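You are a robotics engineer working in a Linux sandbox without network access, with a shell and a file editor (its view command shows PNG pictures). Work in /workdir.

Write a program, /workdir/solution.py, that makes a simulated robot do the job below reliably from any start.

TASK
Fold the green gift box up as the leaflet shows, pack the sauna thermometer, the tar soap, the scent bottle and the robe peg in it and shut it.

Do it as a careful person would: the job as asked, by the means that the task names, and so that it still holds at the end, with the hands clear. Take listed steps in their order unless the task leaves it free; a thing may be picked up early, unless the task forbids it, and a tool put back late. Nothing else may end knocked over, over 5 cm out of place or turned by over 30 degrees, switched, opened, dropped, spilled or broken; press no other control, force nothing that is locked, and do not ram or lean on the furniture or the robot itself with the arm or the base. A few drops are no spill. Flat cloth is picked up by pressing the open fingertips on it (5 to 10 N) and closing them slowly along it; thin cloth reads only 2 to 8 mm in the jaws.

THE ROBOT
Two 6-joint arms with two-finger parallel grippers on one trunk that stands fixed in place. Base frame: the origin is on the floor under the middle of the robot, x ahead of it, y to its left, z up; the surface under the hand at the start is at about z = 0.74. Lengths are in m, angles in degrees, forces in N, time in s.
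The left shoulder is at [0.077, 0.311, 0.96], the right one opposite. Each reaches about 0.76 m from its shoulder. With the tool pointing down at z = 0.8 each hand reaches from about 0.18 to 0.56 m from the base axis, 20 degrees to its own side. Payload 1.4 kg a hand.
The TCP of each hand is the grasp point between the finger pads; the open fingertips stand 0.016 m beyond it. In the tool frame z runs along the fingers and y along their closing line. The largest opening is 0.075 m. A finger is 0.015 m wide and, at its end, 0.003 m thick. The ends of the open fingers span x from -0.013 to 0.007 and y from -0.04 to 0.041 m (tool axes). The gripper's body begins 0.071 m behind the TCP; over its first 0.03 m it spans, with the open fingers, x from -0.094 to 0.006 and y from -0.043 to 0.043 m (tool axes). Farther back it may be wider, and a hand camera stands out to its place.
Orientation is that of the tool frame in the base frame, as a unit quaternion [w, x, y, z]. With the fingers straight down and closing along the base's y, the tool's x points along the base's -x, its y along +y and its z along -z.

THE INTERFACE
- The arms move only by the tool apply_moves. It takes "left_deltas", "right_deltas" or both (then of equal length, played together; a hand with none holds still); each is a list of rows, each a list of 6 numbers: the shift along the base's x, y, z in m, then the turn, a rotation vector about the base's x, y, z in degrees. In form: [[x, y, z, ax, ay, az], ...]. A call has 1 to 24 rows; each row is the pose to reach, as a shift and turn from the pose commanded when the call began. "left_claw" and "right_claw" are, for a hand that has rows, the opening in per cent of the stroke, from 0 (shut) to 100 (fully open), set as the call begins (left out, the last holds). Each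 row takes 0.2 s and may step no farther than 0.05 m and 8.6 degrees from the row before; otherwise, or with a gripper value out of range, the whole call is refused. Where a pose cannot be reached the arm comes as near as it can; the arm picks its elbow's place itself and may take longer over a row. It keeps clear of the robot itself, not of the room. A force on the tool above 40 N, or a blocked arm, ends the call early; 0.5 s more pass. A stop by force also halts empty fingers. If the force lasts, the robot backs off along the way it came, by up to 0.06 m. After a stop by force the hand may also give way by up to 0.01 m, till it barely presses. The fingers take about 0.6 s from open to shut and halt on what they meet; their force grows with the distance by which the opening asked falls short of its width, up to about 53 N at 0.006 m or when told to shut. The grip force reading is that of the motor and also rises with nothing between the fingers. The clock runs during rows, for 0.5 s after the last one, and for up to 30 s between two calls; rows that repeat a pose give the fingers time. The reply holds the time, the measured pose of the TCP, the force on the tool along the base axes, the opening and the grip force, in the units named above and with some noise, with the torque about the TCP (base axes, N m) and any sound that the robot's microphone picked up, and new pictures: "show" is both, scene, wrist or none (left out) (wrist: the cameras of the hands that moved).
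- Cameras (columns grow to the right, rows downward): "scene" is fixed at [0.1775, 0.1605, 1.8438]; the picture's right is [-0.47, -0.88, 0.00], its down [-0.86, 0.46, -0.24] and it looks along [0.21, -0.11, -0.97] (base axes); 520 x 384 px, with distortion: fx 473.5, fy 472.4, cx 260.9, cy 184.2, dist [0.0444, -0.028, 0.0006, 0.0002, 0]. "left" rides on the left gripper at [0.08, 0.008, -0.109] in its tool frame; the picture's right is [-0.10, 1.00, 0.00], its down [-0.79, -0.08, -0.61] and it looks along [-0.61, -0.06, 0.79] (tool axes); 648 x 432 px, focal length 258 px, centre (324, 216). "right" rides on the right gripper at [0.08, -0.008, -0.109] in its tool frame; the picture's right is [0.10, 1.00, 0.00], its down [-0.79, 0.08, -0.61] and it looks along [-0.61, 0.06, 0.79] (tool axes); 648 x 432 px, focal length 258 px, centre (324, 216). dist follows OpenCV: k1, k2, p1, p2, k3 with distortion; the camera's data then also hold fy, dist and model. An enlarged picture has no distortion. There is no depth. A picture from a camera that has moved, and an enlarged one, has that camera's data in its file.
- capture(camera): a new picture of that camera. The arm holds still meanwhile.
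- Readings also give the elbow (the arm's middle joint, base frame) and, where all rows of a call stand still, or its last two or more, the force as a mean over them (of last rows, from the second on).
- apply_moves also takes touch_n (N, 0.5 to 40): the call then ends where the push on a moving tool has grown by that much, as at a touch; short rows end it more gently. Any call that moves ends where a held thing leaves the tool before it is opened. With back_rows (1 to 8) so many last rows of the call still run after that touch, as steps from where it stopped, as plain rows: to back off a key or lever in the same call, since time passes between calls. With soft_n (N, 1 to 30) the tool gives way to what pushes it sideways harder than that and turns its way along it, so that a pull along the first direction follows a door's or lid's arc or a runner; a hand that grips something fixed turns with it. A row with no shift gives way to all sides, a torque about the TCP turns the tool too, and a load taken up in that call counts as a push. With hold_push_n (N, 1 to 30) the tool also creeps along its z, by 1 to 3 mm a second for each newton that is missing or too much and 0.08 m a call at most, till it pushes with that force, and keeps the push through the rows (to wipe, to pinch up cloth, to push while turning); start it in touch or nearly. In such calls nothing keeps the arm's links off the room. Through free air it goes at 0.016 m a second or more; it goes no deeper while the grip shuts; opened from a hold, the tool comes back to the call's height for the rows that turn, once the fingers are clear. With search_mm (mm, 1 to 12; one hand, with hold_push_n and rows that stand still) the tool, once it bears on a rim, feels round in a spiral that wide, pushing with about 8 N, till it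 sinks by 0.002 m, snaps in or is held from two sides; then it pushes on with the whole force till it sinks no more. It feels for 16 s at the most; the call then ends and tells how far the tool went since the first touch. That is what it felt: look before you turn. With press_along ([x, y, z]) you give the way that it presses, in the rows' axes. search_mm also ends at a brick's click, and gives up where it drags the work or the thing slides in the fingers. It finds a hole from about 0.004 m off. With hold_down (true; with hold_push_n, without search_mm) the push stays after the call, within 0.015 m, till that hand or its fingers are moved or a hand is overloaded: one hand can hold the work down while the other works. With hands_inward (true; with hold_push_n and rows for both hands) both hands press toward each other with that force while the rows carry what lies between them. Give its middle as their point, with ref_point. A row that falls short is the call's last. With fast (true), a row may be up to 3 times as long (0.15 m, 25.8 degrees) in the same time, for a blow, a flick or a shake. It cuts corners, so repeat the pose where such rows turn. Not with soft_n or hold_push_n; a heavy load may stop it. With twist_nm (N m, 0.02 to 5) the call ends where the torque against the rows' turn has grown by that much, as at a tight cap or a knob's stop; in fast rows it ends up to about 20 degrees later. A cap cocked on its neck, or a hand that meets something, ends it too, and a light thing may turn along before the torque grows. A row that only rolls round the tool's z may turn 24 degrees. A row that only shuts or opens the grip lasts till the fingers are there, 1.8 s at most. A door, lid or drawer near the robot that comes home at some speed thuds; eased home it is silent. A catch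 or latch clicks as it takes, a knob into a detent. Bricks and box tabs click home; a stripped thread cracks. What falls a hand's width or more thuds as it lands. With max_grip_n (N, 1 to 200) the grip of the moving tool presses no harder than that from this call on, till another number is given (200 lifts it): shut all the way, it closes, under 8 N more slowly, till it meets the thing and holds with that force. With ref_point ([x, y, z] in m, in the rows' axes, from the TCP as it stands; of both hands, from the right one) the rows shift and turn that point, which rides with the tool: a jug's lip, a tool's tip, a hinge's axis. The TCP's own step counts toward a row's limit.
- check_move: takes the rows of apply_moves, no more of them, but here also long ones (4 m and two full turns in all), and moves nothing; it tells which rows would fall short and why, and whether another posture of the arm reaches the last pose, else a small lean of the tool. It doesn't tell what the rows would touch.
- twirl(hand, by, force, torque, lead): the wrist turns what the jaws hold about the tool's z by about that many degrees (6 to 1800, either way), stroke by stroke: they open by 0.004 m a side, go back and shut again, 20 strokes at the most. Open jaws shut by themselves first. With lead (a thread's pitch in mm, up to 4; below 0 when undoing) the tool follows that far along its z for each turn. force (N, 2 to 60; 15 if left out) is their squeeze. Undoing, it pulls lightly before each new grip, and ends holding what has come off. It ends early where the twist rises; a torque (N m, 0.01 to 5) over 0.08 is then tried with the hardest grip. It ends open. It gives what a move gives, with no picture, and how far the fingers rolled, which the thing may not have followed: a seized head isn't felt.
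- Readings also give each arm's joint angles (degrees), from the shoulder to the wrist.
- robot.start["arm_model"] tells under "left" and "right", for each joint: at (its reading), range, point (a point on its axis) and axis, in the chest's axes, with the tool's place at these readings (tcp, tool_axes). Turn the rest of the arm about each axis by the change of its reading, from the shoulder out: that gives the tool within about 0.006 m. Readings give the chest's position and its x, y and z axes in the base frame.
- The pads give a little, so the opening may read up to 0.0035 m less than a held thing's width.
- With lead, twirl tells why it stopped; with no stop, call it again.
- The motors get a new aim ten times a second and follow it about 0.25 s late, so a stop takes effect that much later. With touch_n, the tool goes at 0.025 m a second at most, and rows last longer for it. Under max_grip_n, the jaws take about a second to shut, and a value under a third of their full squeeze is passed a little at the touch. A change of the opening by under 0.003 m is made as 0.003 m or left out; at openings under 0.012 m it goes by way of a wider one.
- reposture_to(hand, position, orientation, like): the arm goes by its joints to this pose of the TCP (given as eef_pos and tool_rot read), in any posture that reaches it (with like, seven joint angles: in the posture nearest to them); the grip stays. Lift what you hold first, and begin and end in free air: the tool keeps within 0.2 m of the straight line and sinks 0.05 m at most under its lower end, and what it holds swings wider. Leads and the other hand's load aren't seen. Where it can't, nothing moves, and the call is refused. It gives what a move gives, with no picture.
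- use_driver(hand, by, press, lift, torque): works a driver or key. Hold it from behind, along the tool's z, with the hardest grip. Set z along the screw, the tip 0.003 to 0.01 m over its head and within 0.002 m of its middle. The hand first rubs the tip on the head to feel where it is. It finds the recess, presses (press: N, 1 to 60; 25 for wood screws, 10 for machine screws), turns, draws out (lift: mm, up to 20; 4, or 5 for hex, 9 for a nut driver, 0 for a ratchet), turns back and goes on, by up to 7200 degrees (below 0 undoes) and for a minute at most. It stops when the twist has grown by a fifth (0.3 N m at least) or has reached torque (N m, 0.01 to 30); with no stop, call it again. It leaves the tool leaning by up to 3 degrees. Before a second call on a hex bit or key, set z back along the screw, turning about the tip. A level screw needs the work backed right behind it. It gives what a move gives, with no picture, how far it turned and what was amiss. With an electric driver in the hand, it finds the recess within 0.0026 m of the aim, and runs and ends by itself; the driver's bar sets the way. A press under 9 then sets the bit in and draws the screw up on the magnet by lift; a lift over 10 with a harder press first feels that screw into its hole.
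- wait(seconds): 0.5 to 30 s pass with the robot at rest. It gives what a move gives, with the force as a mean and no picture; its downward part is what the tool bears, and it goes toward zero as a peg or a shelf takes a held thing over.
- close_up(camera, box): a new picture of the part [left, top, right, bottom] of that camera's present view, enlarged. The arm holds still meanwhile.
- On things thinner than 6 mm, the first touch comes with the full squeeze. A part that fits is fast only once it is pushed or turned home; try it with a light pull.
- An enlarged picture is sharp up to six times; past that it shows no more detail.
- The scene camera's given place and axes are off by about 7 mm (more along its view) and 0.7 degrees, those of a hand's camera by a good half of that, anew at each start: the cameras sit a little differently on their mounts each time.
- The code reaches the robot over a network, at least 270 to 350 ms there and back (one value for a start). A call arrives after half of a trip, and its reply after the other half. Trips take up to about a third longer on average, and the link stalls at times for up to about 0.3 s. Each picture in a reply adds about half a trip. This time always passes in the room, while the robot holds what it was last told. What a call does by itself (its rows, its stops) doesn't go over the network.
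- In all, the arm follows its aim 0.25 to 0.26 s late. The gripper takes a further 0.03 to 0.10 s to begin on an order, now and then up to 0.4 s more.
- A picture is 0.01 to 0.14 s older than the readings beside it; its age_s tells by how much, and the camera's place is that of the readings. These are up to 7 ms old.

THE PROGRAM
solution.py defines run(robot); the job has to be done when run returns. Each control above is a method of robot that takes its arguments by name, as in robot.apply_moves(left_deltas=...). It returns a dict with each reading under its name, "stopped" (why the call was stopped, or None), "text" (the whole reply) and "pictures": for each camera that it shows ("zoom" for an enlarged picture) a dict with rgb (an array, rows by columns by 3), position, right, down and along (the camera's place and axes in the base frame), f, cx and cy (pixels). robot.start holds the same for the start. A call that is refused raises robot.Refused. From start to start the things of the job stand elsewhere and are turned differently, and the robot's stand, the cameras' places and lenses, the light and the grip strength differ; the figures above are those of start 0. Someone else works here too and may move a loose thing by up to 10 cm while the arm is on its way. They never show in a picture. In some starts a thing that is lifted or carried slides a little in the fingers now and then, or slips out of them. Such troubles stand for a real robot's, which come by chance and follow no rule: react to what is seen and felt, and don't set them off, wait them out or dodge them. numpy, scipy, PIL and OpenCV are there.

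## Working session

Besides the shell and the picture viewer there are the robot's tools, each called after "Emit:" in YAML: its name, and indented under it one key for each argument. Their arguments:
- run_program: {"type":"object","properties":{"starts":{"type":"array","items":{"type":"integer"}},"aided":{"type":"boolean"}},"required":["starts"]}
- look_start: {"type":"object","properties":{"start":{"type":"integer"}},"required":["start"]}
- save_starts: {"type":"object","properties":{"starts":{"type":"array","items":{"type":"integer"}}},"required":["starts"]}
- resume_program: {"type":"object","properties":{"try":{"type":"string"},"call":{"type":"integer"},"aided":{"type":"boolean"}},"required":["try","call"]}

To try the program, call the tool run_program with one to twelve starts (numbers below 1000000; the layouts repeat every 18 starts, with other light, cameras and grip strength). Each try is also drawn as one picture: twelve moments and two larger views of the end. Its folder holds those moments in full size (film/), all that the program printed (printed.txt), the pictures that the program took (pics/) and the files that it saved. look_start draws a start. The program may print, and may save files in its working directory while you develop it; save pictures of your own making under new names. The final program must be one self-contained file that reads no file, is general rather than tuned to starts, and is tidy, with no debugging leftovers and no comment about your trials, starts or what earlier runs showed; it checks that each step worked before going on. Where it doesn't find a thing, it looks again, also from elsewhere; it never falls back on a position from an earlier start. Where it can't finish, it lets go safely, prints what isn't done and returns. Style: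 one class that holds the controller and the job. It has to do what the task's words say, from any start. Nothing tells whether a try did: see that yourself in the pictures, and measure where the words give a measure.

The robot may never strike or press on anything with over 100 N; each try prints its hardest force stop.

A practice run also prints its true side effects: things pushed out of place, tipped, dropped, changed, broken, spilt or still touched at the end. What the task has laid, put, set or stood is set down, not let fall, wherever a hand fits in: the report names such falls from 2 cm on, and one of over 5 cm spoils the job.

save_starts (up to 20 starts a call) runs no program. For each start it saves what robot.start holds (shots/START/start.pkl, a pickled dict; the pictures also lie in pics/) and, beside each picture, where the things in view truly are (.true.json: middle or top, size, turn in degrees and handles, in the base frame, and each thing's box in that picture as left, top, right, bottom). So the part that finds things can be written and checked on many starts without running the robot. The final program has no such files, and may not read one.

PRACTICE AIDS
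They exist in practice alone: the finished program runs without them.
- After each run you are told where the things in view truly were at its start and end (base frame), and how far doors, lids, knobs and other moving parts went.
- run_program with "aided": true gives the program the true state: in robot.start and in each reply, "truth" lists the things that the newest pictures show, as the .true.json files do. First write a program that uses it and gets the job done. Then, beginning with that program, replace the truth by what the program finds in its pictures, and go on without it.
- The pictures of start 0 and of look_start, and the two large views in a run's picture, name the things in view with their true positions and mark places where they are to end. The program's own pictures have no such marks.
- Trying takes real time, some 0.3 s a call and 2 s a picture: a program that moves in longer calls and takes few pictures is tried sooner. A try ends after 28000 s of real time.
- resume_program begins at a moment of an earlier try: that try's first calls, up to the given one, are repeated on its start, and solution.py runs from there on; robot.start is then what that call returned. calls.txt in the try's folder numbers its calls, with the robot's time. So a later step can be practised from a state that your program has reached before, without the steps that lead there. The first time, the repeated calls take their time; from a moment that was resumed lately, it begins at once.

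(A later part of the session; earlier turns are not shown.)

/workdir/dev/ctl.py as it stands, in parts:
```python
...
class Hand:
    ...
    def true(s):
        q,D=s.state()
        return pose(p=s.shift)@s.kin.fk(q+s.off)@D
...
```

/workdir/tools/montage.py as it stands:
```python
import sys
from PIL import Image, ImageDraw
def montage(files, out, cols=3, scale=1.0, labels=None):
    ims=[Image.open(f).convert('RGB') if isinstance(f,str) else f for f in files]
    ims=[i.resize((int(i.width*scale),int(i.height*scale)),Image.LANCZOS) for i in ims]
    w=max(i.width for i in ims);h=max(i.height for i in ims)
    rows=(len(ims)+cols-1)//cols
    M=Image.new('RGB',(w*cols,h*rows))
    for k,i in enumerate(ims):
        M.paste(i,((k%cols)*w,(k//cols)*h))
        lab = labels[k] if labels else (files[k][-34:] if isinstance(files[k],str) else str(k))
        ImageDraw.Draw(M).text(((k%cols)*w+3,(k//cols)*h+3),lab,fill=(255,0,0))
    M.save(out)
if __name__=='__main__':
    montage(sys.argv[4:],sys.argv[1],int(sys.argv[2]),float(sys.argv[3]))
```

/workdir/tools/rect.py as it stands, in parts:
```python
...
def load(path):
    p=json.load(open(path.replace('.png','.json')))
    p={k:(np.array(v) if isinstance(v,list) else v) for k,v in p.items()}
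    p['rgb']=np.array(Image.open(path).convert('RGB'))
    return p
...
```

```bash
cd /workdir; cat dev/core.py dev/boxmodel.py
```

```text
import numpy as np, cv2
from scipy.spatial.transform import Rotation as Rot

def rot(axis, deg):
    axis=np.asarray(axis,float)
    return Rot.from_rotvec(axis/np.linalg.norm(axis)*np.radians(deg)).as_matrix()
def pose(R=np.eye(3), p=(0,0,0)):
    T=np.eye(4); T[:3,:3]=R; T[:3,3]=p; return T
def about(point, axis, deg):
    R=rot(axis,deg); point=np.asarray(point,float); return pose(R, point-R@point)
def inv(T):
    return pose(T[:3,:3].T, -T[:3,:3].T@T[:3,3])
def apply(T,P):
    return np.asarray(P,float)@T[:3,:3].T+T[:3,3]
def rotvec(R): return Rot.from_matrix(R).as_rotvec()
def expm(w): return Rot.from_rotvec(w).as_matrix()
def quat(q): return Rot.from_quat([q[1],q[2],q[3],q[0]]).as_matrix()
def unit(v):
    v=np.asarray(v,float); return v/np.linalg.norm(v)
X,Y,Z=np.eye(3)
DOWN=np.diag([-1.,1,-1])

class Kin:
    def __init__(s, model, chest):
        idx=[0,1,3,4,5,6]
        s.at=np.array(model['at'])[idx]; s.rng=np.array(model['range'])[idx]
        s.pt=apply(chest,np.array(model['point'])[idx]); s.ax=np.array(model['axis'])[idx]@chest[:3,:3].T
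        s.ax/=np.linalg.norm(s.ax,axis=1)[:,None]
        U,_,V=np.linalg.svd(np.array(model['tool_axes']).T)
        s.T0=chest@pose(U@V,model['tcp'])
    def fk(s,q,full=False):
        M=np.eye(4); pts=[];axs=[]
        Rs=Rot.from_rotvec(s.ax*np.radians(q-s.at)[:,None]).as_matrix()
        for i in range(6):
            pts.append(M[:3,:3]@s.pt[i]+M[:3,3]); axs.append(M[:3,:3]@s.ax[i])
            M=M@pose(Rs[i],s.pt[i]-Rs[i]@s.pt[i])
        T=M@s.T0
        return (T,np.array(pts),np.array(axs)) if full else T
    def jac(s,q):
        T,p,a=s.fk(q,True)
        return T,np.vstack([np.cross(a,T[:3,3]-p).T,a.T])
    def ik(s,G,q=None,n=60):
        q=(s.at if q is None else q).copy()
        W=np.array([1,1,1,.2,.2,.2])
        for _ in range(n):
            T,J=s.jac(q)
            e=np.r_[G[:3,3]-T[:3,3],rotvec(G[:3,:3]@T[:3,:3].T)]
            if np.abs(e*W).max()<2e-5: break
            Jw=J*W[:,None]
            d=np.degrees(np.linalg.solve(Jw.T@Jw+1e-4*np.eye(6),Jw.T@(e*W)))
            d*=min(1,20/np.abs(d).max())
            q=np.clip(q+d,s.rng[:,0],s.rng[:,1])
        return q,np.linalg.norm(e[:3]),np.degrees(np.linalg.norm(e[3:]))

def cam_pose(p):
    R=np.stack([p['right'],p['down'],p['along']],1); U,_,V=np.linalg.svd(R)
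    return pose(U@V,p['position'])
def pixels(p,Pc):
    z=np.maximum(Pc[...,2],1e-3); x=Pc[...,0]/z; y=Pc[...,1]/z
    if 'dist' in p:
        k1,k2,p1,p2,k3=p['dist'];r=np.minimum(x*x+y*y,1.5);g=1+k1*r+k2*r*r+k3*r**3
        x,y=x*g+2*p1*x*y+p2*(r+2*x*x),y*g+p1*(r+2*y*y)+2*p2*x*y
    return np.stack([p['cx']+p['f']*x,p['cy']+p.get('fy',p['f'])*y],-1)

class Arms:
    """Absolute-pose front end."""
    def __init__(s, robot):
        s.robot=robot; st=robot.start; s.r=dict(st)
        chest=pose(np.array(st['chest axes']).T,st['chest position'])
        s.kin={h:Kin(st['arm_model'][h],chest) for h in ('left','right')} if 'arm_model' in st else None
        s.cmd={h:s.read(h) for h in ('left','right')}
        s.truth={}; s.note(st); s.log=[]
    def note(s,r):
        for t in r.get('truth',[]) or []:
            s.truth[t['name'].replace('green gift box ','')]=t
    def read(s,h): return pose(quat(s.r[h+'_tool_rot']),s.r[h+'_eef_pos'])
    def q(s,h): return np.array(s.r[h+'_joint angles'])[[0,1,3,4,5,6]]
    def force(s,h): return np.array(s.r[h+'_contact_force'])
    def split(s,A,B,step,turn):
        w=rotvec(B[:3,:3]@A[:3,:3].T); d=B[:3,3]-A[:3,3]
        return max(1,int(np.ceil(max(np.linalg.norm(d)/step,np.degrees(np.linalg.norm(w))/turn)-1e-6)))
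    def go(s,left=None,right=None,step=0.03,turn=7,hold=0,**kw):
        ways={h:(w if isinstance(w,list) else [w]) for h,w in (('left',left),('right',right)) if w is not None}
        n=max(len(w) for w in ways.values())
        rows={h:[] for h in ways}; cur={h:s.cmd[h] for h in ways}
        for i in range(n):
            nxt={h:w[min(i,len(w)-1)] for h,w in ways.items()}
            m=max(s.split(cur[h],nxt[h],step,turn) for h in ways)
            for h in ways:
                A,B=cur[h],nxt[h]; w=rotvec(B[:3,:3]@A[:3,:3].T)
                rows[h]+=[pose(expm(w*k/m)@A[:3,:3],A[:3,3]+(B[:3,3]-A[:3,3])*k/m) for k in range(1,m+1)]
            cur=nxt
        for h in ways: rows[h]+=[rows[h][-1]]*hold
        N=len(rows[h])
        for i in range(0,N,24):
            a=dict(kw)
            if i+24<N: a.pop('show',None)
            for h in ways:
                A=s.cmd[h]
                a[h+'_deltas']=[np.r_[T[:3,3]-A[:3,3],np.degrees(rotvec(T[:3,:3]@A[:3,:3].T))].tolist() for T in rows[h][i:i+24]]
            r=s.robot.apply_moves(**a); s.r.update(r); s.note(r)
            for h in ways: s.cmd[h]=rows[h][min(i+24,N)-1]
            if r['stopped']:
                print('STOPPED',r['stopped'])
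                for h in ways: s.cmd[h]=s.read(h)
                break
        return r
    def snap(s,cam):
        r=s.robot.capture(camera=cam); s.note(r); return r['pictures'][cam]
    def box(s):
        b=s.truth['green gift box']
        return pose(rot(Z,b['yaw']),[b['centre'][0],b['centre'][1],0.74])
    def angles(s):
        return {k:t['now'] for k,t in s.truth.items() if 'now' in t}
def tool(p,yaw=0,tilt=0,toward=0):
    """fingers down, turned by yaw; then leaned by tilt so that they point toward the heading 'toward'."""
    d=rot(Z,toward)@X
    return pose(rot(np.cross(d,Z),tilt)@rot(Z,yaw)@DOWN,p)
np.set_printoptions(precision=4,suppress=True,linewidth=200)
from core import *
from scipy import ndimage
TH=0.003
def mirror(P): return [(-x,y) for x,y in P][::-1]
def sym(P): return P+mirror(P)
def _panels():
    # name: parent, pivot (x, y), axis, outline in mm in the flat blank (counter-clockwise)
    P={'base':(None,None,None,sym([(101.5,-81.5),(101.5,81.5)])),
       'front':('base',(0,-81.5),-X,sym([(103.6,-129.6),(103.6,-86),(101.5,-81.5)])),
       'top':('front',(0,-129.6),-X,sym([(99.3,-136.3),(99.7,-129.6)])),
       'inner':('top',(0,-136.3),-X,sym([(39,-183),(41,-186),(72,-186),(74,-183),(96.5,-183),(99.3,-136.3)])),
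       'back':('base',(0,81.5),X,sym([(101.5,81.5),(101.5,129.7)])),
       'lid':('back',(0,129.7),X,sym([(97.7,129.7),(97.7,282.7)])),
       'flap':('lid',(0,282.7),X,sym([(92,282.7),(80.5,322.4)]))}
    for s,n in ((1,'R'),(-1,'L')):
        f=(lambda Q:Q) if s>0 else mirror
        P['side'+n]=('base',(101.5*s,0),-Y*s,f([(101.5,-79),(150,-79),(150,79),(101.5,79)]))
        P['fear'+n]=('side'+n,(0,-78.2),-X,f([(105.2,-138.6),(138.4,-138.6),(148.2,-119.5),(148.2,-79),(105.2,-79)]))
        P['bear'+n]=('side'+n,(0,78.2),X,f([(105,79),(148.2,79),(148.2,114.5),(138,133.7),(105,133.7)]))
        P['wing'+n]=('lid',(97.2*s,0),-Y*s,f([(97.7,136.3),(105,137.5),(113,142.5),(121,151),(129,163.5),(137.2,179.5),(137.2,261),(97.7,276)]))
    return {k:(a,None if b is None else np.array([b[0],b[1],TH*500])/1000,c,np.array(d)/1000) for k,(a,b,c,d) in P.items()}
PANELS=_panels()
NAMES={'front wall':'front','wall top':'top','inner wall':'inner','back wall':'back','lid':'lid','lid flap':'flap','right side':'sideR','left side':'sideL','right front ear':'fearR','left front ear':'fearL','right back ear':'bearR','left back ear':'bearL','right lid wing':'wingR','left lid wing':'wingL'}
def frames(ang):
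    F={}
    for k,(par,pv,ax,_) in PANELS.items():
        F[k]=np.eye(4) if par is None else F[par]@about(pv,ax,ang.get(k,0.))
    return F
def greenness(rgb):
    f=rgb.astype(np.float32)
    return (f[...,1]-f[...,0])/(f[...,1]+f[...,0]+12)
def flat_outline(gap=0.003):
    """points and outward normals on the blank's free edge"""
    polys=[(p[3]*1000).astype(np.float32) for p in PANELS.values()]
    pts=[];nrm=[]
    for *_,O in PANELS.values():
        for a,b in zip(O,np.roll(O,-1,0)):
            L=np.linalg.norm(b-a); n=np.array([b[1]-a[1],a[0]-b[0]])/L; m=max(1,int(L/gap))
            for t in (np.arange(m)+.5)/m:
                p=a+(b-a)*t
                if all(cv2.pointPolygonTest(Q,tuple(map(float,(p+n*d)*1000)),False)<0 for Q in polys for d in (.001,.004,.007)):
                    pts.append(p);nrm.append(n)
    return np.array(pts),np.array(nrm)
OUT,OUTN=flat_outline()
def sample(img,uv):
    return ndimage.map_coordinates(img,[uv[...,1]-.5,uv[...,0]-.5],order=1,mode='nearest')
def balanced(pic):
    im=pic['rgb'].astype(np.float32)
    g=pic.get('white')
    if g is None: g=im[350:420,240:400].reshape(-1,3).mean(0)
    return im*(g[1]/g)
def fit_flat(pic,T,prior=(0.02,0.1),draw=None,th=TH):
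    """T: box frame in the camera frame, refined."""
    rgb=balanced(pic); H,W=rgb.shape[:2]
    G=cv2.GaussianBlur(greenness(rgb),(0,0),.7); V=rgb.mean(2); D=cv2.GaussianBlur(rgb[...,0]-rgb[...,1],(0,0),.6)
    T0=T.copy()
    for reach in (30,20,12,8,5,4,3,3):
        P=np.c_[OUT,np.full(len(OUT),th)]; N=np.c_[OUTN,np.zeros(len(OUT))]
        eye=inv(T)[:3,3]
        P[((eye-P)*N).sum(1)>0,2]=0
        Pc=apply(T,P); uv=pixels(pic,Pc)
        t=pixels(pic,apply(T,P+np.cross(Z,N)*.001))-uv; n=np.c_[t[:,1],-t[:,0]]/np.linalg.norm(t,axis=1)[:,None]
        n*=np.sign(((pixels(pic,apply(T,P+N*.001))-uv)*n).sum(1))[:,None]
        ok=(Pc[:,2]>.03)&(uv>3).all(1)&(uv<[W-3,H-3]).all(1)
        s=np.arange(-reach-3,reach+3.01,.5)
        L=uv[:,None]+n[:,None]*s[None,:,None]
        g=sample(G,L); d=sample(D,L)
        score=(d[:,8:-4]-d[:,4:-8])*((g[:,:-12]>.06)&(g[:,12:]<-.02))
        score=score*((L[:,12:]>1).all(2)&(L[:,12:]<[W-1,H-1]).all(2))
        k=np.clip(score.argmax(1),1,score.shape[1]-2); i=np.arange(len(k))
        a,b,c=score[i,k-1],score[i,k],score[i,k+1]
        off=s[6:-6][k]+.25*np.clip((a-c)/np.minimum(a-2*b+c,-1e-6),-1,1)
        ok&=b>8
        if ok.sum()<20: return T,0,9,None
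        P,n,tgt=P[ok],n[ok],(uv+n*off[:,None])[ok]
        for it in range(5):
            Pc=apply(T,P); uv=pixels(pic,Pc); r=((tgt-uv)*n).sum(1)
            J=np.stack([((pixels(pic,Pc+1e-5*e)-uv)*n).sum(1)/1e-5 for e in np.eye(3)],1)
            J=np.c_[J,np.cross(Pc,J)]
            w=1/(1+(r/max(.6,reach/5))**2)
            E=T@inv(T0); e0=np.r_[E[:3,3],rotvec(E[:3,:3])]
            Lp=np.diag([1/prior[0]**2]*3+[1/prior[1]**2]*3)
            Hs=J.T@(J*w[:,None])+Lp
            dx=np.linalg.solve(Hs,J.T@(w*r)-Lp@e0)
            T=pose(expm(dx[3:]),dx[:3])@T
    if draw is not None:
        for u in pixels(pic,apply(T,np.c_[OUT,np.full(len(OUT),th)])): 
            if 0<u[0]<W and 0<u[1]<H: draw[int(u[1]),int(u[0])]=(255,255,0)
        for u in tgt: 
            if 0<u[0]<W and 0<u[1]<H: draw[int(u[1]),int(u[0])]=(255,0,0)
    return T,(np.abs(r)<1).sum(),np.sqrt((w*r*r).sum()/w.sum()),np.linalg.inv(Hs)
def finger_tips(pic,white,guess):
    """apex pixel of each finger near the guessed pixels"""
    im=pic['rgb'].astype(np.float32)*(white[1]/white); k=pic['f']/257.6
    up=int(max(1,round(4/k)))
    im=cv2.resize(im,None,fx=up,fy=up,interpolation=cv2.INTER_CUBIC); k*=up
    im=cv2.GaussianBlur(im,(0,0),k*.25)
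    g=im[...,1]; out=[]
    for u in guess*up:
        x0,y0=int(max(0,u[0]-24*k)),int(max(0,u[1]-24*k))
        w=im[y0:int(u[1]+34*k),x0:int(u[0]+24*k)]
        dark=(np.abs(greenness(w))<.09)&(w[...,1]<1.45*white[1]+12)
        dark=cv2.morphologyEx(dark.astype(np.uint8),cv2.MORPH_OPEN,np.ones((int(1.3*k),)*2,np.uint8))
        n,lab=cv2.connectedComponents(dark)
        ids=np.bincount(lab[-1],minlength=n); ids[0]=0
        ys,xs=np.nonzero(lab==ids.argmax())
        top=ys<ys.min()+2.5*k
        out.append([(x0+xs[top].mean()+.5)/up,(y0+ys.min())/up])
    return np.array(out)
```

```bash
cd /workdir; cat dev/ctl.py dev/x_cal.py; cat solution.py
```

```text
from boxmodel import *
from scipy.optimize import least_squares
import pickle, os
TIP=pose(p=[0,0,.016])
MOUNT={'left':pose(expm(np.radians([-28.4346,-31.37,91.7433])),[.08,.008,-.1092]),'right':pose(expm(np.radians([-30.5651,-27.7386,81.0926])),[.08,-.008,-.1092])}
BAND=np.array([.25,.85,.45,.42,.45,.42]); BIAS=np.array([0,.15,0,0,0,0])
KP=np.array([80,80,80,10,10,10.])
APEX=np.array([.0063,.0018,.0152]); PLAY=np.array([.15,.06,.04,.04,.07,.05])
class Hand:
    def __init__(s,name,model,chest):
        s.name=name; s.kin=Kin(model,chest); s.off=np.zeros(6); s.mount=MOUNT[name].copy(); s.lean=np.zeros(6)
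        s.views=[]; s.tips=[]; s.shift=np.zeros(3); s.F=np.zeros(3)
    def update(s,r):
        n=s.name
        s.read=pose(quat(r[n+'_tool_rot']),r[n+'_eef_pos']); s.qr=np.array(r[n+'_joint angles'])[[0,1,3,4,5,6]]
        s.force=np.array(r[n+'_contact_force']); s.width=r[n+'_grip_width']
    def sag(s,q):
        T,p,a=s.kin.fk(q,True); d=np.zeros(6)
        d[3]=.7*a[3]@np.cross(p[4]+apply(T,[-.044,0,-.1])-2*p[3],[0,0,-9.81*.7])
        return d
    def state(s):
        return s.qr+s.sag(s.qr)-PLAY*s.lean, inv(s.kin.fk(s.qr))@s.read
    def true(s):
        q,D=s.state()
        return pose(p=s.shift)@s.kin.fk(q+s.off)@D
    @property
    def tip(s): return s.true()@TIP
    def resync(s):
        s.cmd=s.read.copy(); s.F=np.zeros(3); s.lean[:]=0; s.q=s.state()[0]+s.off
    def give(s,q,F):
        T,p,a=s.kin.fk(q,True)
        return np.degrees(np.cross(a,(T@TIP)[:3,3]-p)@F/KP)
    def fk(s,q): return pose(p=s.shift)@s.kin.fk(q)@TIP
    @property
    def goal(s): return s.fk(s.q)
    def solve(s,T,q=None):
        q,e,er=s.kin.ik(pose(p=-s.shift)@T@inv(TIP),s.q if q is None else q)
        ok=e<.001 and er<.3 and ((q-s.off>s.kin.rng[:,0]+2)&(q-s.off<s.kin.rng[:,1]-2)).all()
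        return q,ok
class Ctl:
    def __init__(s,robot,key=None):
        s.robot=robot; st=robot.start; s.truth={}; s.r=st
        if 'arm_model' not in st or key:
            st0=pickle.load(open(f'/workdir/shots/{key}/start.pkl','rb'))
        else: st0=st
        chest=pose(p=[0,0,.96])
        s.hands={h:Hand(h,st0['arm_model'][h],chest) for h in ('left','right')}
        s.L,s.R=s.hands['left'],s.hands['right']
        for h in s.hands.values():
            h.update(st); h.white=st0['pictures'][h.name]['rgb'][350:420,240:400].reshape(-1,3).mean(0)
        s.B=None; s.boxprior=np.array([.2,.2,.2])
        if key is not None and os.path.exists(f'/workdir/dev/cal_{key}.pkl'):
            c=pickle.load(open(f'/workdir/dev/cal_{key}.pkl','rb')); s.B=c['B']
            for h in s.hands.values(): h.off,h.mount,h.shift=c[h.name]
        for h in s.hands.values(): h.resync()
        s.note(st)
    def note(s,r):
        for t in r.get('truth',[]) or []:
            s.truth[t['name'].replace('green gift box ','')]=t
    def box(s):
        b=s.truth['green gift box']
        return pose(rot(Z,b['yaw']),[b['centre'][0],b['centre'][1],0.74])
    def state(s):
        b=s.truth['green gift box']
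        return f"box {b['centre']} {b['yaw']} tilt {b['tilt']} "+' '.join(f"{v}={s.truth[k]['now']:.0f}" for k,v in NAMES.items() if k in s.truth and abs(s.truth[k]['now'])>.5)
    def send(s,Q,ff=1,**kw):
        """Q: hand -> rows of true joint angles"""
        N=len(next(iter(Q.values()))); m=int(np.ceil(N/np.ceil(N/24)))
        for i in range(0,N,m):
            a=dict(kw)
            if i+m<N: a.pop('show',None)
            for h,qs in Q.items():
                rows=[]
                for q,F in qs[i:i+m]:
                    h.lean=np.clip(h.lean+(q-h.q)/.25,-1,1); h.q=q; h.F=F
                    T=h.kin.fk(q-h.off-h.sag(q)+ff*(BAND+PLAY)*h.lean-BIAS+h.give(q,F))
                    rows.append(np.r_[T[:3,3]-h.cmd[:3,3],np.degrees(rotvec(T[:3,:3]@h.cmd[:3,:3].T))].tolist())
                a[h.name+'_deltas']=rows; h.cmd=T
            r=s.robot.apply_moves(**a); s.r=r; s.note(r)
            for h in s.hands.values(): h.update(r)
            extra=[l for l in r['text'].split('\n') if not l.startswith(('t:','left_','right_','chest','left joints','right joints'))]
            if extra: print('   TEXT',extra)
            if r['stopped']:
                print('   STOPPED',r['stopped'])
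                for h in Q: h.resync()
                break
        return r
    def go(s,left=None,right=None,step=0.03,turn=6,hold=0,joint=False,dF=3,**kw):
        ways={s.hands[h]:(w if isinstance(w,list) else [w]) for h,w in (('left',left),('right',right)) if w is not None}
        ways={h:[(x[0],np.array(x[1],float)) if isinstance(x,tuple) else (x,np.zeros(3)) for x in w] for h,w in ways.items()}
        Q={h:[] for h in ways}; q={h:h.q for h in ways}; F={h:h.F for h in ways}
        for i in range(max(len(w) for w in ways.values())):
            A={h:h.fk(q[h]) for h in ways}; B={h:w[min(i,len(w)-1)][0] for h,w in ways.items()}; G={h:w[min(i,len(w)-1)][1] for h,w in ways.items()}
            W={h:rotvec(B[h][:3,:3]@A[h][:3,:3].T) for h in ways}
            m=max(1,*[int(np.ceil(max(np.linalg.norm(B[h][:3,3]-A[h][:3,3])/step,np.degrees(np.linalg.norm(W[h]))/turn,np.linalg.norm(G[h]-F[h])/dF)-1e-2)) for h in ways])
            if joint:
                q1={h:h.solve(B[h],h.kin.at if joint=='home' else q[h]) for h in ways}
                for h in ways:
                    if not q1[h][1]: raise RuntimeError(f'unreachable {h.name} {q1[h][0]}')
                while True:
                    P={h:[q[h]+(q1[h][0]-q[h])*k/m for k in range(m+1)] for h in ways}
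                    Ts=[[h.kin.fk(x) for x in P[h]] for h in ways]
                    if all(np.linalg.norm(a[:3,3]-b[:3,3])<step*1.05 and np.degrees(np.linalg.norm(rotvec(a[:3,:3].T@b[:3,:3])))<turn*1.05 for T in Ts for a,b in zip(T,T[1:])): break
                    m+=1
                for h in ways: Q[h]+=[(P[h][k],F[h]+(G[h]-F[h])*k/m) for k in range(1,m+1)]; q[h]=P[h][-1]
            else:
              for h in ways:
                for k in range(1,m+1):
                    T=pose(expm(W[h]*k/m)@A[h][:3,:3],A[h][:3,3]+(B[h][:3,3]-A[h][:3,3])*k/m)
                    q[h],ok=h.solve(T,q[h])
                    if not ok: raise RuntimeError(f'unreachable {h.name} {q[h]} {T[:3,3]}')
                    Q[h].append((q[h],F[h]+(G[h]-F[h])*k/m))
            F=G
        for h in ways: Q[h]+=[Q[h][-1]]*hold
        return s.send(Q,**kw)
    def move(s,h,way,claw=None,**kw):
        if claw is not None: kw[h.name+'_claw']=claw
        return s.go(**{h.name:way},**kw)
    def snap(s,cam):
        r=s.robot.capture(camera=cam); s.note(r); p=r['pictures'][cam]
        if cam in s.hands: p['white']=s.hands[cam].white
        return p
    def zoom(s,P,half=45,cam='scene'):
        p=s.robot.start['pictures']['scene'] if not hasattr(s,'scene') else s.scene
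        u=pixels(p,apply(inv(cam_pose(p)),P))
        u=np.clip(u,[half,half*.74],[520-half,384-half*.74])
        r=s.robot.close_up(camera=cam,box=[float(u[0]-half),float(u[1]-half*.738),float(u[0]+half),float(u[1]+half*.738)]); s.note(r)
        return r['pictures']['zoom']
    def measure_tips(s,h):
        r=s.robot.close_up(camera=h.name,box=[216,130,432,274]); p=r['pictures']['zoom']
        E=inv(h.read)@cam_pose(p); sub=inv(MOUNT[h.name])@E; sub[:3,3]=0
        Rz=MOUNT[h.name][:3,:3].T@E[:3,:3]
        P=np.array([APEX*[1,-1,1]-[0,h.width/2,0],APEX+[0,h.width/2,0]])
        t=finger_tips(p,h.white,pixels(p,apply(inv(E),P)))
        d=np.c_[(t-[p['cx'],p['cy']])/p['f'],[1,1]]
        h.tips.append((h.width,d,Rz))
    def view(s,h):
        p=s.snap(h.name); C=h.true()@h.mount
        T,n,rms,cov=fit_flat(p,inv(C)@s.B)
        if n>60: h.views.append((*h.state(),T,cov))
        return n,rms
    def calibrate(s):
        H=list(s.hands.values()); B0=s.B
        def res(x,raw=False):
            Bw=about(B0[:3,3],Z,x[30])@pose(p=[x[31]/1000,x[32]/1000,0])@B0; r=[]
            for i,h in enumerate(H):
                y=x[15*i:15*i+15]; M=MOUNT[h.name]@pose(expm(np.radians(y[9:12])),y[6:9]/1000); A=inv(Bw)@pose(p=y[12:]/1000)
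                for q,D,T,cov in h.views:
                    E=T@A@h.kin.fk(q+y[:6])@D@M; e=np.r_[E[:3,3],rotvec(E[:3,:3])]
                    r.append(np.r_[(apply(E,[0,0,.15])-[0,0,.15])*1000,np.degrees(e[3:])] if raw else np.linalg.solve(np.linalg.cholesky(cov*.3+np.diag([.0005**2]*3+[.0015**2]*3)),e))
                if raw: continue
                for w,d,Rz in h.tips[:1]:
                    P=apply(inv(M),[APEX*[1,-1,1]-[0,w/2,0],APEX+[0,w/2,0]])
                    r.append((P[:,:2]/P[:,2:]-d[:,:2]).ravel()/.001)
                r+=[y[:6]/2.5,y[6:9]/4.5,y[9:12]/.45,y[12:]/5]
            return np.array(r) if raw else np.concatenate(r+[x[30:]/s.boxprior])
        o=least_squares(res,np.zeros(33),loss='soft_l1'); x=o.x
        for i,h in enumerate(H):
            y=x[15*i:15*i+15]; h.q=h.q+y[:6]-h.off; h.off=y[:6]; h.shift=y[12:]/1000; h.mount=MOUNT[h.name]@pose(expm(np.radians(y[9:12])),y[6:9]/1000)
            print(h.name,y.round(2))
        s.B=about(B0[:3,3],Z,x[30])@pose(p=[x[31]/1000,x[32]/1000,0])@B0
        print('box shift',x[30:].round(2),'cost',round(o.cost,1),'mean res',np.abs(res(x,True)).mean(0).round(2))
    def tbox(s):
        """box pose from the truth: least squares over the pivots seen lately"""
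        b=s.truth['green gift box']; B=s.box()
        T=s.r.get('truth') or []
        fresh={t['name'].replace('green gift box ',''):t for t in T}
        ang={v:s.truth[k]['now'] for k,v in NAMES.items() if k in s.truth}; F=frames(ang)
        P=[[0,0]];Q=[b['centre'][:2]]
        for k,v in NAMES.items():
            if k in fresh and v in ('front','back','sideL','sideR','lid','flap','top','inner'):
                P.append(apply(F[v],PANELS[v][1])[:2]); Q.append(fresh[k]['pivot'][:2])
        P=np.array(P);Q=np.array(Q)
        if len(P)<3: return B
        p=P-P.mean(0);q=Q-Q.mean(0); a=np.degrees(np.arctan2((p[:,0]*q[:,1]-p[:,1]*q[:,0]).sum(),(p*q).sum()))
        R=rot(Z,a); t=Q.mean(0)-R[:2,:2]@P.mean(0)
        return pose(R,[t[0],t[1],.74])
import sys; sys.path.insert(0,'/workdir/dev')
from ctl import *
def calib(C,key):
    C.B=C.box(); c=C.B[:3,3]; rng=np.random.default_rng(1)
    C.go(left=tool([.33,.42,.95]),right=tool([.33,-.42,.95]),joint=True)
    for h,sg in ((C.R,-1),(C.L,1)):
        for w in (100,):
            C.move(h,h.goal,claw=w,hold=3); C.measure_tips(h)
        C.move(h,tool(c+[0,0,.1],-sg*45),claw=0,joint=True)
        for k in range(12):
            while True:
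                T=tool(c+[rng.uniform(-.1,.14),rng.uniform(-.12,.12),rng.uniform(.04,.12)],yaw=-sg*45+rng.uniform(-90,90),tilt=rng.uniform(0,35),toward=-sg*60+rng.uniform(-180,180))
                q,ok=h.solve(T,h.kin.at); E=apply(T,[[-.1,0,-.15],[.1,0,-.12]])
                if ok and E[:,0].max()<c[0]+.2 and E[:,0].min()>.2 and np.abs(q[5])<105 and q[3]<82: break
            C.move(h,T,joint='home',hold=2)
            C.view(h)
        C.move(h,tool([.33,sg*.42,.95]),joint='home')
    C.calibrate()
    pickle.dump({'B':C.B,'left':(C.L.off,C.L.mount,C.L.shift),'right':(C.R.off,C.R.mount,C.R.shift)},open(f'cal_{key}.pkl','wb'))
    pickle.dump({h.name:(h.views,h.tips) for h in (C.L,C.R)},open('views.pkl','wb'))
def run(robot):
    C=Ctl(robot); calib(C,0)
    for h,sg in ((C.R,-1),(C.L,1)):
      for pb in ([0,0,0],[0,.30,0],[0,.35,0]) if sg<0 else ([0,0,0],[0,-.16,0],[0,-.21,0]):
        p=apply(C.B,pb)
        C.move(h,tool(p+[0,0,.04],-sg*20),joint='home')
        o=[]
        for z in (.006,-.003,-.008,-.02):
            C.move(h,tool(p+[0,0,z],-sg*20),step=.003,hold=2)
            o.append((round((h.tip[2,3]-p[2])*1000,1).item(),h.force[2].item()))
        print(h.name,pb,o)
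        C.move(h,tool(p+[0,0,.04],-sg*20))
      C.move(h,tool([.33,sg*.42,.95]),joint='home')
import sys; sys.path.insert(0,'/workdir/dev')
from ctl import *
def run(robot):
    C=Ctl(robot,'0'); L,R=C.L,C.R
    def W(x,y,z): return apply(C.B,[x,y,z])
    def V(x,y,z): return C.B[:3,:3]@[x,y,z]
    H0=tool(W(0.04,.2,.003),-60,30,-60)
    C.go(right=tool(W(-.03,.34,.05),14,18,104),right_claw=0,joint=True)
    C.go(left=pose(p=[0,0,.05])@H0,left_claw=0,joint=True)
    C.zoom(W(0,.25,0),70)
    C.move(L,[H0,(H0,[0,0,-20])],step=.01)
    def rep(tag): 
        p=(apply(inv(C.B),R.tip[:3,3])*1000).round(1); print(tag,p,(R.force@C.B[:3,:3]).round(1),C.state())
    for claw,t,f in ((0,15,6),(100,10,6),(100,20,6),(0,15,9),(100,10,9),(100,0,9)):
        C.B=C.tbox(); O=pose(p=[0,-.0375*claw/100,0])
        def T(y,z,t=t): return tool(W(-.04,y,z),14,t,104)@inv(O)
        C.move(R,T(.332,.03),claw=claw)
        C.move(R,[T(.332,-.002),(T(.332,-.002),[0,0,-1]),(T(.322,-.002),[0,0,-1]),(T(.324,-.002),V(0,-f,-4))],step=.01)
        rep(f'in {claw} {t} {f}')
        C.move(R,[(T(.322,.012),V(0,-f,1)),(T(.315,.022),V(0,-f*.6,1)),T(.303,.025)],step=.02,dF=6); rep('   up')
        if C.truth['lid flap']['now']>10: break
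        C.move(R,T(.335,.03),step=.01)
    C.zoom(W(0,.3,0))
    if C.truth['lid flap']['now']<10: return
    C.B=C.tbox()
    for a in (45,60,75,90,110):
        r=.025; y=.2827+r*np.cos(np.radians(a))+.003*np.sin(np.radians(a)); z=r*np.sin(np.radians(a))
        C.move(R,T(y,z,30),step=.005); rep(f'to {a}')
        C.move(R,T(.33,.005,30),step=.01); rep('   back')
    C.zoom(W(0,.3,0))
    C.r=robot.wait(seconds=10); C.note(C.r); rep('10s')
```

View /workdir/start0/pics/000_scene.png

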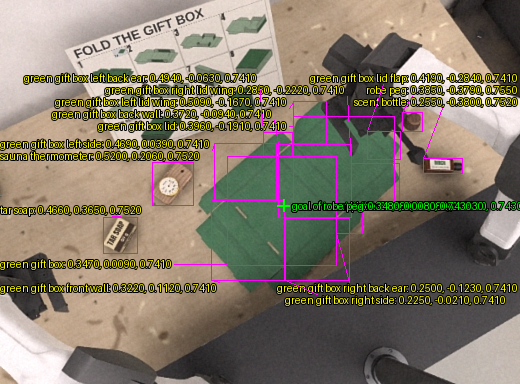

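```bash
cd /workdir; ls view pics runs/015_start0 runs/015_start0/pics; cat runs/015_start0/printed.txt | cut -c1-220 | head -40; cat tools/last.sh; cat shots/0/pics/000_scene.true.json | head -c 5000
```

```text
pics:

runs/015_start0:
calls.txt
film
film.png
pics
printed.txt
solution.py

runs/015_start0/pics:
000_left.json
000_left.png
000_right.json
000_right.png
000_scene.json
000_scene.png
005_zoom.json
005_zoom.png
038_zoom.json
038_zoom.png

view:
a.png
b.png
   TEXT ['stops so far: 1', 'stopped in row 12 (left hand): the arm was blocked (hand on something outside); the commanded pose is now the measured one']
   STOPPED stopped in row 12 (left hand): the arm was blocked (hand on something outside); the commanded pose is now the measured one
   TEXT ['stops so far: 1']
   TEXT ['stops so far: 1']
in 0 15 6 [-38.7 319.8  -1. ] [-3.9  4.2 -1. ] box [0.345, 0.01, 0.742] -166.0 tilt 0 
   TEXT ['stops so far: 1']
   up [-40.4 302.4  30.7] [-4.1  0.9 -0.5] box [0.342, 0.011, 0.742] -165.0 tilt 0 
   TEXT ['stops so far: 1']
   TEXT ['stops so far: 1']
   TEXT ['stops so far: 1']
in 100 10 6 [-39.1 282.    5.8] [-2.4  5.  -0.3] box [0.34, 0.012, 0.742] -164.0 tilt 0 
   TEXT ['stops so far: 1']
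   up [-39.3 265.9  37.9] [-6.7  1.9 -1.1] box [0.339, 0.012, 0.742] -164.0 tilt 0 flap=1
   TEXT ['stops so far: 1']
   TEXT ['stops so far: 1']
   TEXT ['stops so far: 1']
in 100 20 6 [-39.4 284.8  11.7] [1.6 3.6 2.3] box [0.338, 0.013, 0.742] -164.0 tilt 0 flap=1
   TEXT ['stops so far: 1']
   up [-42.1 265.3  43.4] [-2.2  1.3 -1.6] box [0.334, 0.014, 0.742] -163.0 tilt 0 
   TEXT ['stops so far: 1']
   TEXT ['stops so far: 1']
   TEXT ['stops so far: 1']
in 0 15 9 [-35.8 284.2   5.9] [-0.1 -0.8  2.2] box [0.319, 0.02, 0.742] -159.0 tilt 0 
   TEXT ['stops so far: 1']
   up [-40.7 302.3  31.1] [-1.6  0.6  0.1] box [0.319, 0.02, 0.742] -159.0 tilt 0 
   TEXT ['stops so far: 1']
   TEXT ['stops so far: 1']
   TEXT ['stops so far: 1']
in 100 10 9 [-41.9 280.2   5.1] [0.3 6.2 2.2] box [0.315, 0.021, 0.742] -158.0 tilt 0 
   TEXT ['stops so far: 1']
   up [-44.2 265.9  37.3] [-2.   0.2 -0.8] box [0.302, 0.025, 0.742] -156.0 tilt 0 flap=1
   TEXT ['stops so far: 1']
   TEXT ['stops so far: 1']
   TEXT ['stops so far: 1']
in 100 0 9 [-45.  262.4   3.3] [-4.2  4.6  1.9] box [0.293, 0.039, 0.742] -155.0 tilt 0 
   TEXT ['right hand out of reach, approached as far as the arm can: row 2 (row 2: the arm would meet the other arm; short by 0.016 m and 4.0 degrees)', 'stops so far: 1']
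   up [-44.7 256.5   8.4] [ 0.7  3.7 -5.2] box [0.292, 0.04, 0.742] -155.0 tilt 0 
   TEXT ['stops so far: 1']
#!/bin/bash
# montage of the last run's pictures: last.sh pattern cols scale
d=$(ls -d /workdir/runs/*/ | tail -1)
python3 /workdir/tools/montage.py /workdir/view/a.png ${2:-3} ${3:-1} $(ls $d/pics/*${1:-zoom}*.png | grep -v 000_ | tail -${4:-12})
{"time_s": 0.0, "things": [{"name": "green gift box", "centre": [0.347, 0.009, 0.741], "size": [0.203, 0.163, 0.003], "yaw": -166.0, "tilt": 0, "foot_top_z": [0.74, 0.743], "box": [227, 156, 336, 265]}, {"name": "sauna thermometer", "centre": [0.52, 0.206, 0.752], "size": [0.098, 0.052, 0.024], "yaw": 115.0, "tilt": 0, "foot_top_z": [0.74, 0.764], "box": [152, 162, 193, 205]}, {"name": "green gift box inside", "top": [0.348, 0.008, 0.743], "size": [0.176, 0.126], "yaw": -166.0}, {"name": "tar soap", "centre": [0.466, 0.365, 0.752], "size": [0.07, 0.045, 0.024], "yaw": -55.0, "tilt": 0, "foot_top_z": [0.74, 0.764], "box": [103, 217, 137, 253]}, {"name": "scent bottle", "centre": [0.255, -0.38, 0.752], "size": [0.087, 0.032, 0.024], "yaw": -120.0, "tilt": 0, "foot_top_z": [0.74, 0.764], "box": [423, 158, 462, 173]}, {"name": "robe peg", "centre": [0.385, -0.379, 0.755], "size": [0.042, 0.042, 0.031], "yaw": 104.0, "tilt": 0, "foot_top_z": [0.74, 0.771], "box": [402, 112, 422, 131]}, {"name": "green gift box lid", "centre": [0.396, -0.191, 0.741], "moves": "turns", "axis": [-0.97, -0.24, 0.0], "pivot": [0.378, -0.117, 0.741], "now": 0.0, "shut_open": [90.0, 0.0], "box": [293, 116, 394, 203]}, {"name": "green gift box right lid wing", "centre": [0.285, -0.222, 0.741], "handles": [[0.274, -0.236, 0.741]], "moves": "turns", "axis": [-0.24, 0.97, 0.0], "pivot": [0.302, -0.214, 0.741], "now": 0.0, "shut_open": [90.0, 0.0], "box":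 [351, 163, 399, 204]}, {"name": "green gift box back wall", "centre": [0.372, -0.094, 0.741], "moves": "turns", "axis": [-0.97, -0.24, 0.0], "pivot": [0.367, -0.07, 0.741], "now": -0.0, "shut_open": [90.0, 0.0], "box": [278, 144, 351, 217]}, {"name": "green gift box right back ear", "centre": [0.25, -0.123, 0.741], "handles": [[0.259, -0.142, 0.741]], "moves": "turns", "axis": [-0.97, -0.24, 0.0], "pivot": [0.243, -0.097, 0.741], "now": 0.0, "shut_open": [90.0, 0.0], "box": [336, 204, 362, 233]}, {"name": "green gift box lid flap", "centre": [0.419, -0.284, 0.741], "handles": [[0.422, -0.296, 0.741]], "moves": "turns", "axis": [-0.97, -0.24, 0.0], "pivot": [0.414, -0.265, 0.741], "now": 0.0, "shut_open": [90.0, 0.0], "box": [367, 131, 400, 159]}, {"name": "green gift box left lid wing", "centre": [0.509, -0.167, 0.741], "handles": [[0.525, -0.174, 0.741]], "moves": "turns", "axis": [0.24, -0.97, 0.0], "pivot": [0.491, -0.168, 0.741], "now": 0.0, "shut_open": [90.0, 0.0], "box": [293, 101, 326, 143]}, {"name": "green gift box left back ear", "centre": [0.494, -0.063, 0.741], "handles": [[0.49, -0.085, 0.741]], "moves": "turns", "axis": [-0.97, -0.24, 0.0], "pivot": [0.488, -0.037, 0.741], "now": 0.0, "shut_open": [90.0, 0.0], "box": [263, 132, 292, 156]}, {"name": "green gift box right side", "centre": [0.225, -0.021, 0.741], "moves": "turns", "axis": [-0.24, 0.97, 0.0], "pivot": [0.249, -0.015, 0.741], "now": 0.0, "shut_open": [90.0, 0.0], "box": [285, 218, 349, 280]}, {"name": "green gift box left side", "centre": [0.469, 0.039, 0.741], "moves": "turns", "axis": [0.24, -0.97, 0.0], "pivot": [0.446, 0.033, 0.741], "now": 0.0, "shut_open": [90.0, 0.0], "box": [214, 143, 276, 199]}, {"name": "green gift box front wall", "centre": [0.322, 0.112, 0.741], "moves": "turns", "axis":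 [0.97, 0.24, 0.0], "pivot": [0.328, 0.088, 0.741], "now": -0.0, "shut_open": [90.0, 0.0], "box": [211, 200, 284, 280]}]}
```

```bash
cd /workdir; ls runs/002_start0/pics runs/003_start0/pics | head -60; python3 - <<'E'
import json,glob
seen={}
for f in glob.glob('shots/0/pics/*.true.json'):
    for t in json.load(open(f))['things']:
        seen[t['name']]=t
for k,t in seen.items():
    if 'moves' in t: print(k,t.get('shut_open'),t.get('handles'),t['centre'])
    else: print(k,{a:b for a,b in t.items() if a not in('name','box')})
E
```

```text
runs/002_start0/pics:
000_left.json
000_left.png
000_right.json
000_right.png
000_scene.json
000_scene.png
001_zoom.json
001_zoom.png

runs/003_start0/pics:
000_left.json
000_left.png
000_right.json
000_right.png
000_scene.json
000_scene.png
001_zoom.json
001_zoom.png
002_zoom.json
002_zoom.png
003_zoom.json
003_zoom.png
004_zoom.json
004_zoom.png
005_zoom.json
005_zoom.png
006_zoom.json
006_zoom.png
007_zoom.json
007_zoom.png
008_zoom.json
008_zoom.png
green gift box {'centre': [0.347, 0.009, 0.741], 'size': [0.203, 0.163, 0.003], 'yaw': -166.0, 'tilt': 0, 'foot_top_z': [0.74, 0.743]}
sauna thermometer {'centre': [0.52, 0.206, 0.752], 'size': [0.098, 0.052, 0.024], 'yaw': 115.0, 'tilt': 0, 'foot_top_z': [0.74, 0.764]}
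green gift box inside {'top': [0.348, 0.008, 0.743], 'size': [0.176, 0.126], 'yaw': -166.0}
tar soap {'centre': [0.466, 0.365, 0.752], 'size': [0.07, 0.045, 0.024], 'yaw': -55.0, 'tilt': 0, 'foot_top_z': [0.74, 0.764]}
scent bottle {'centre': [0.255, -0.38, 0.752], 'size': [0.087, 0.032, 0.024], 'yaw': -120.0, 'tilt': 0, 'foot_top_z': [0.74, 0.764]}
robe peg {'centre': [0.385, -0.379, 0.755], 'size': [0.042, 0.042, 0.031], 'yaw': 104.0, 'tilt': 0, 'foot_top_z': [0.74, 0.771]}
green gift box lid [90.0, 0.0] None [0.396, -0.191, 0.741]
green gift box right lid wing [90.0, 0.0] [[0.274, -0.236, 0.741]] [0.285, -0.222, 0.741]
green gift box back wall [90.0, 0.0] None [0.372, -0.094, 0.741]
green gift box right back ear [90.0, 0.0] [[0.259, -0.142, 0.741]] [0.25, -0.123, 0.741]
green gift box lid flap [90.0, 0.0] [[0.422, -0.296, 0.741]] [0.419, -0.284, 0.741]
green gift box left lid wing [90.0, 0.0] [[0.525, -0.174, 0.741]] [0.509, -0.167, 0.741]
green gift box left back ear [90.0, 0.0] [[0.49, -0.085, 0.741]] [0.494, -0.063, 0.741]
green gift box right side [90.0, 0.0] None [0.225, -0.021, 0.741]
green gift box left side [90.0, 0.0] None [0.469, 0.039, 0.741]
green gift box front wall [90.0, 0.0] None [0.322, 0.112, 0.741]
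```

View /workdir/start0/pics/000_right.png

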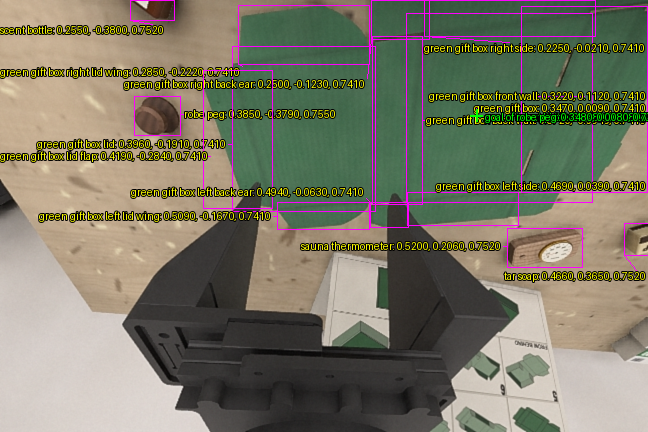

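View /workdir/runs/002_start0/pics/001_zoom.png

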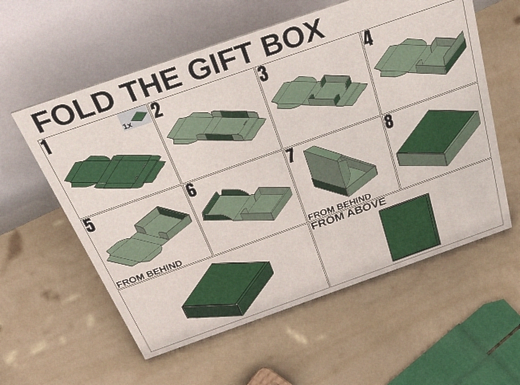

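```bash
cd /workdir; python3 tools/montage.py view/a.png 6 0.5 $(for i in $(seq 0 17); do echo shots/$i/pics/000_scene.png; done); python3 - <<'E'
import json,glob
for i in range(18):
    seen={}
    for f in glob.glob(f'/workdir/shots/{i}/pics/*.true.json'):
        for t in json.load(open(f))['things']:
            seen[t['name']]=t
    o=[]
    for k in ('green gift box','sauna thermometer','tar soap','scent bottle','robe peg'):
        t=seen.get(k)
        o.append(f"{k[-4:]}({t['centre'][0]:.2f},{t['centre'][1]:.2f},{t['yaw']:.0f})" if t else '-')
    o+=[f"{k[:14]}({t['centre'][0]:.2f},{t['centre'][1]:.2f})" for k,t in seen.items() if 'green gift' not in k and k not in ('sauna thermometer','tar soap','scent bottle','robe peg') and 'centre' in t]
    print(i,' '.join(o))
E
```

```text
0  box(0.35,0.01,-166) eter(0.52,0.21,115) soap(0.47,0.36,-55) ttle(0.26,-0.38,-120)  peg(0.39,-0.38,104)
1  box(0.33,-0.02,-4) eter(0.34,0.37,136) soap(0.50,0.29,4) ttle(0.36,-0.51,-128)  peg(0.42,-0.34,-98)
2  box(0.35,0.09,165) eter(0.41,0.46,-136) soap(0.53,0.38,133) ttle(0.52,-0.09,-89)  peg(0.39,-0.32,-73)
3  box(0.28,0.07,171) eter(0.44,0.35,-81) soap(0.26,0.34,167) ttle(0.51,-0.36,28)  peg(0.35,-0.39,-178)
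4  box(0.39,-0.12,171) eter(0.47,0.20,-40) soap(0.35,0.22,15) ttle(0.57,-0.32,102)  peg(0.47,-0.53,0)
5  box(0.44,0.14,165) eter(0.45,0.49,131) soap(0.35,0.50,-70) ttle(0.32,-0.30,-9)  peg(0.51,-0.33,-39)
6  box(0.34,0.03,-161) eter(0.47,0.34,115) soap(0.53,0.20,-64) ttle(0.54,-0.38,51)  peg(0.35,-0.36,-102)
7  box(0.35,0.04,-173) eter(0.43,0.40,-173) soap(0.33,0.31,-125) ttle(0.33,-0.35,179)  peg(0.58,-0.27,136)
8  box(0.41,0.03,-175) eter(0.53,0.30,-162) soap(0.35,0.33,142) ttle(0.44,-0.38,161)  peg(0.25,-0.26,-102)
9  box(0.32,-0.08,-179) eter(0.42,0.39,-154) soap(0.31,0.31,-5) ttle(0.53,-0.31,-69)  peg(0.35,-0.49,-126)
10  box(0.37,-0.05,-178) eter(0.45,0.31,174) soap(0.56,0.22,-146) ttle(0.40,-0.43,-150)  peg(0.63,-0.37,-124)
11  box(0.36,-0.07,163) eter(0.51,0.33,37) soap(0.29,0.26,-58) ttle(0.45,-0.43,-119)  peg(0.49,-0.34,128)
12  box(0.40,0.19,-172) eter(0.60,0.40,109) soap(0.41,0.43,-102) ttle(0.44,-0.22,104)  peg(0.56,-0.33,171)
13  box(0.32,-0.01,172) eter(0.39,0.33,103) soap(0.25,0.27,-169) ttle(0.36,-0.40,-164)  peg(0.61,-0.39,8)
14  box(0.36,-0.03,-174) eter(0.69,0.16,120) soap(0.26,0.31,-16) ttle(0.49,-0.43,154)  peg(0.28,-0.44,101)
15  box(0.41,0.11,165) eter(0.65,0.41,158) soap(0.62,0.23,102) ttle(0.53,-0.25,172)  peg(0.48,-0.33,115)
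16  box(0.42,-0.04,161) eter(0.56,0.27,8) soap(0.44,0.31,-45) ttle(0.53,-0.31,-89)  peg(0.30,-0.46,-117)
17  box(0.26,0.26,-121) eter(0.06,0.53,85) soap(0.20,0.55,-101) ttle(0.36,-0.06,43)  peg(0.50,-0.03,138)
```

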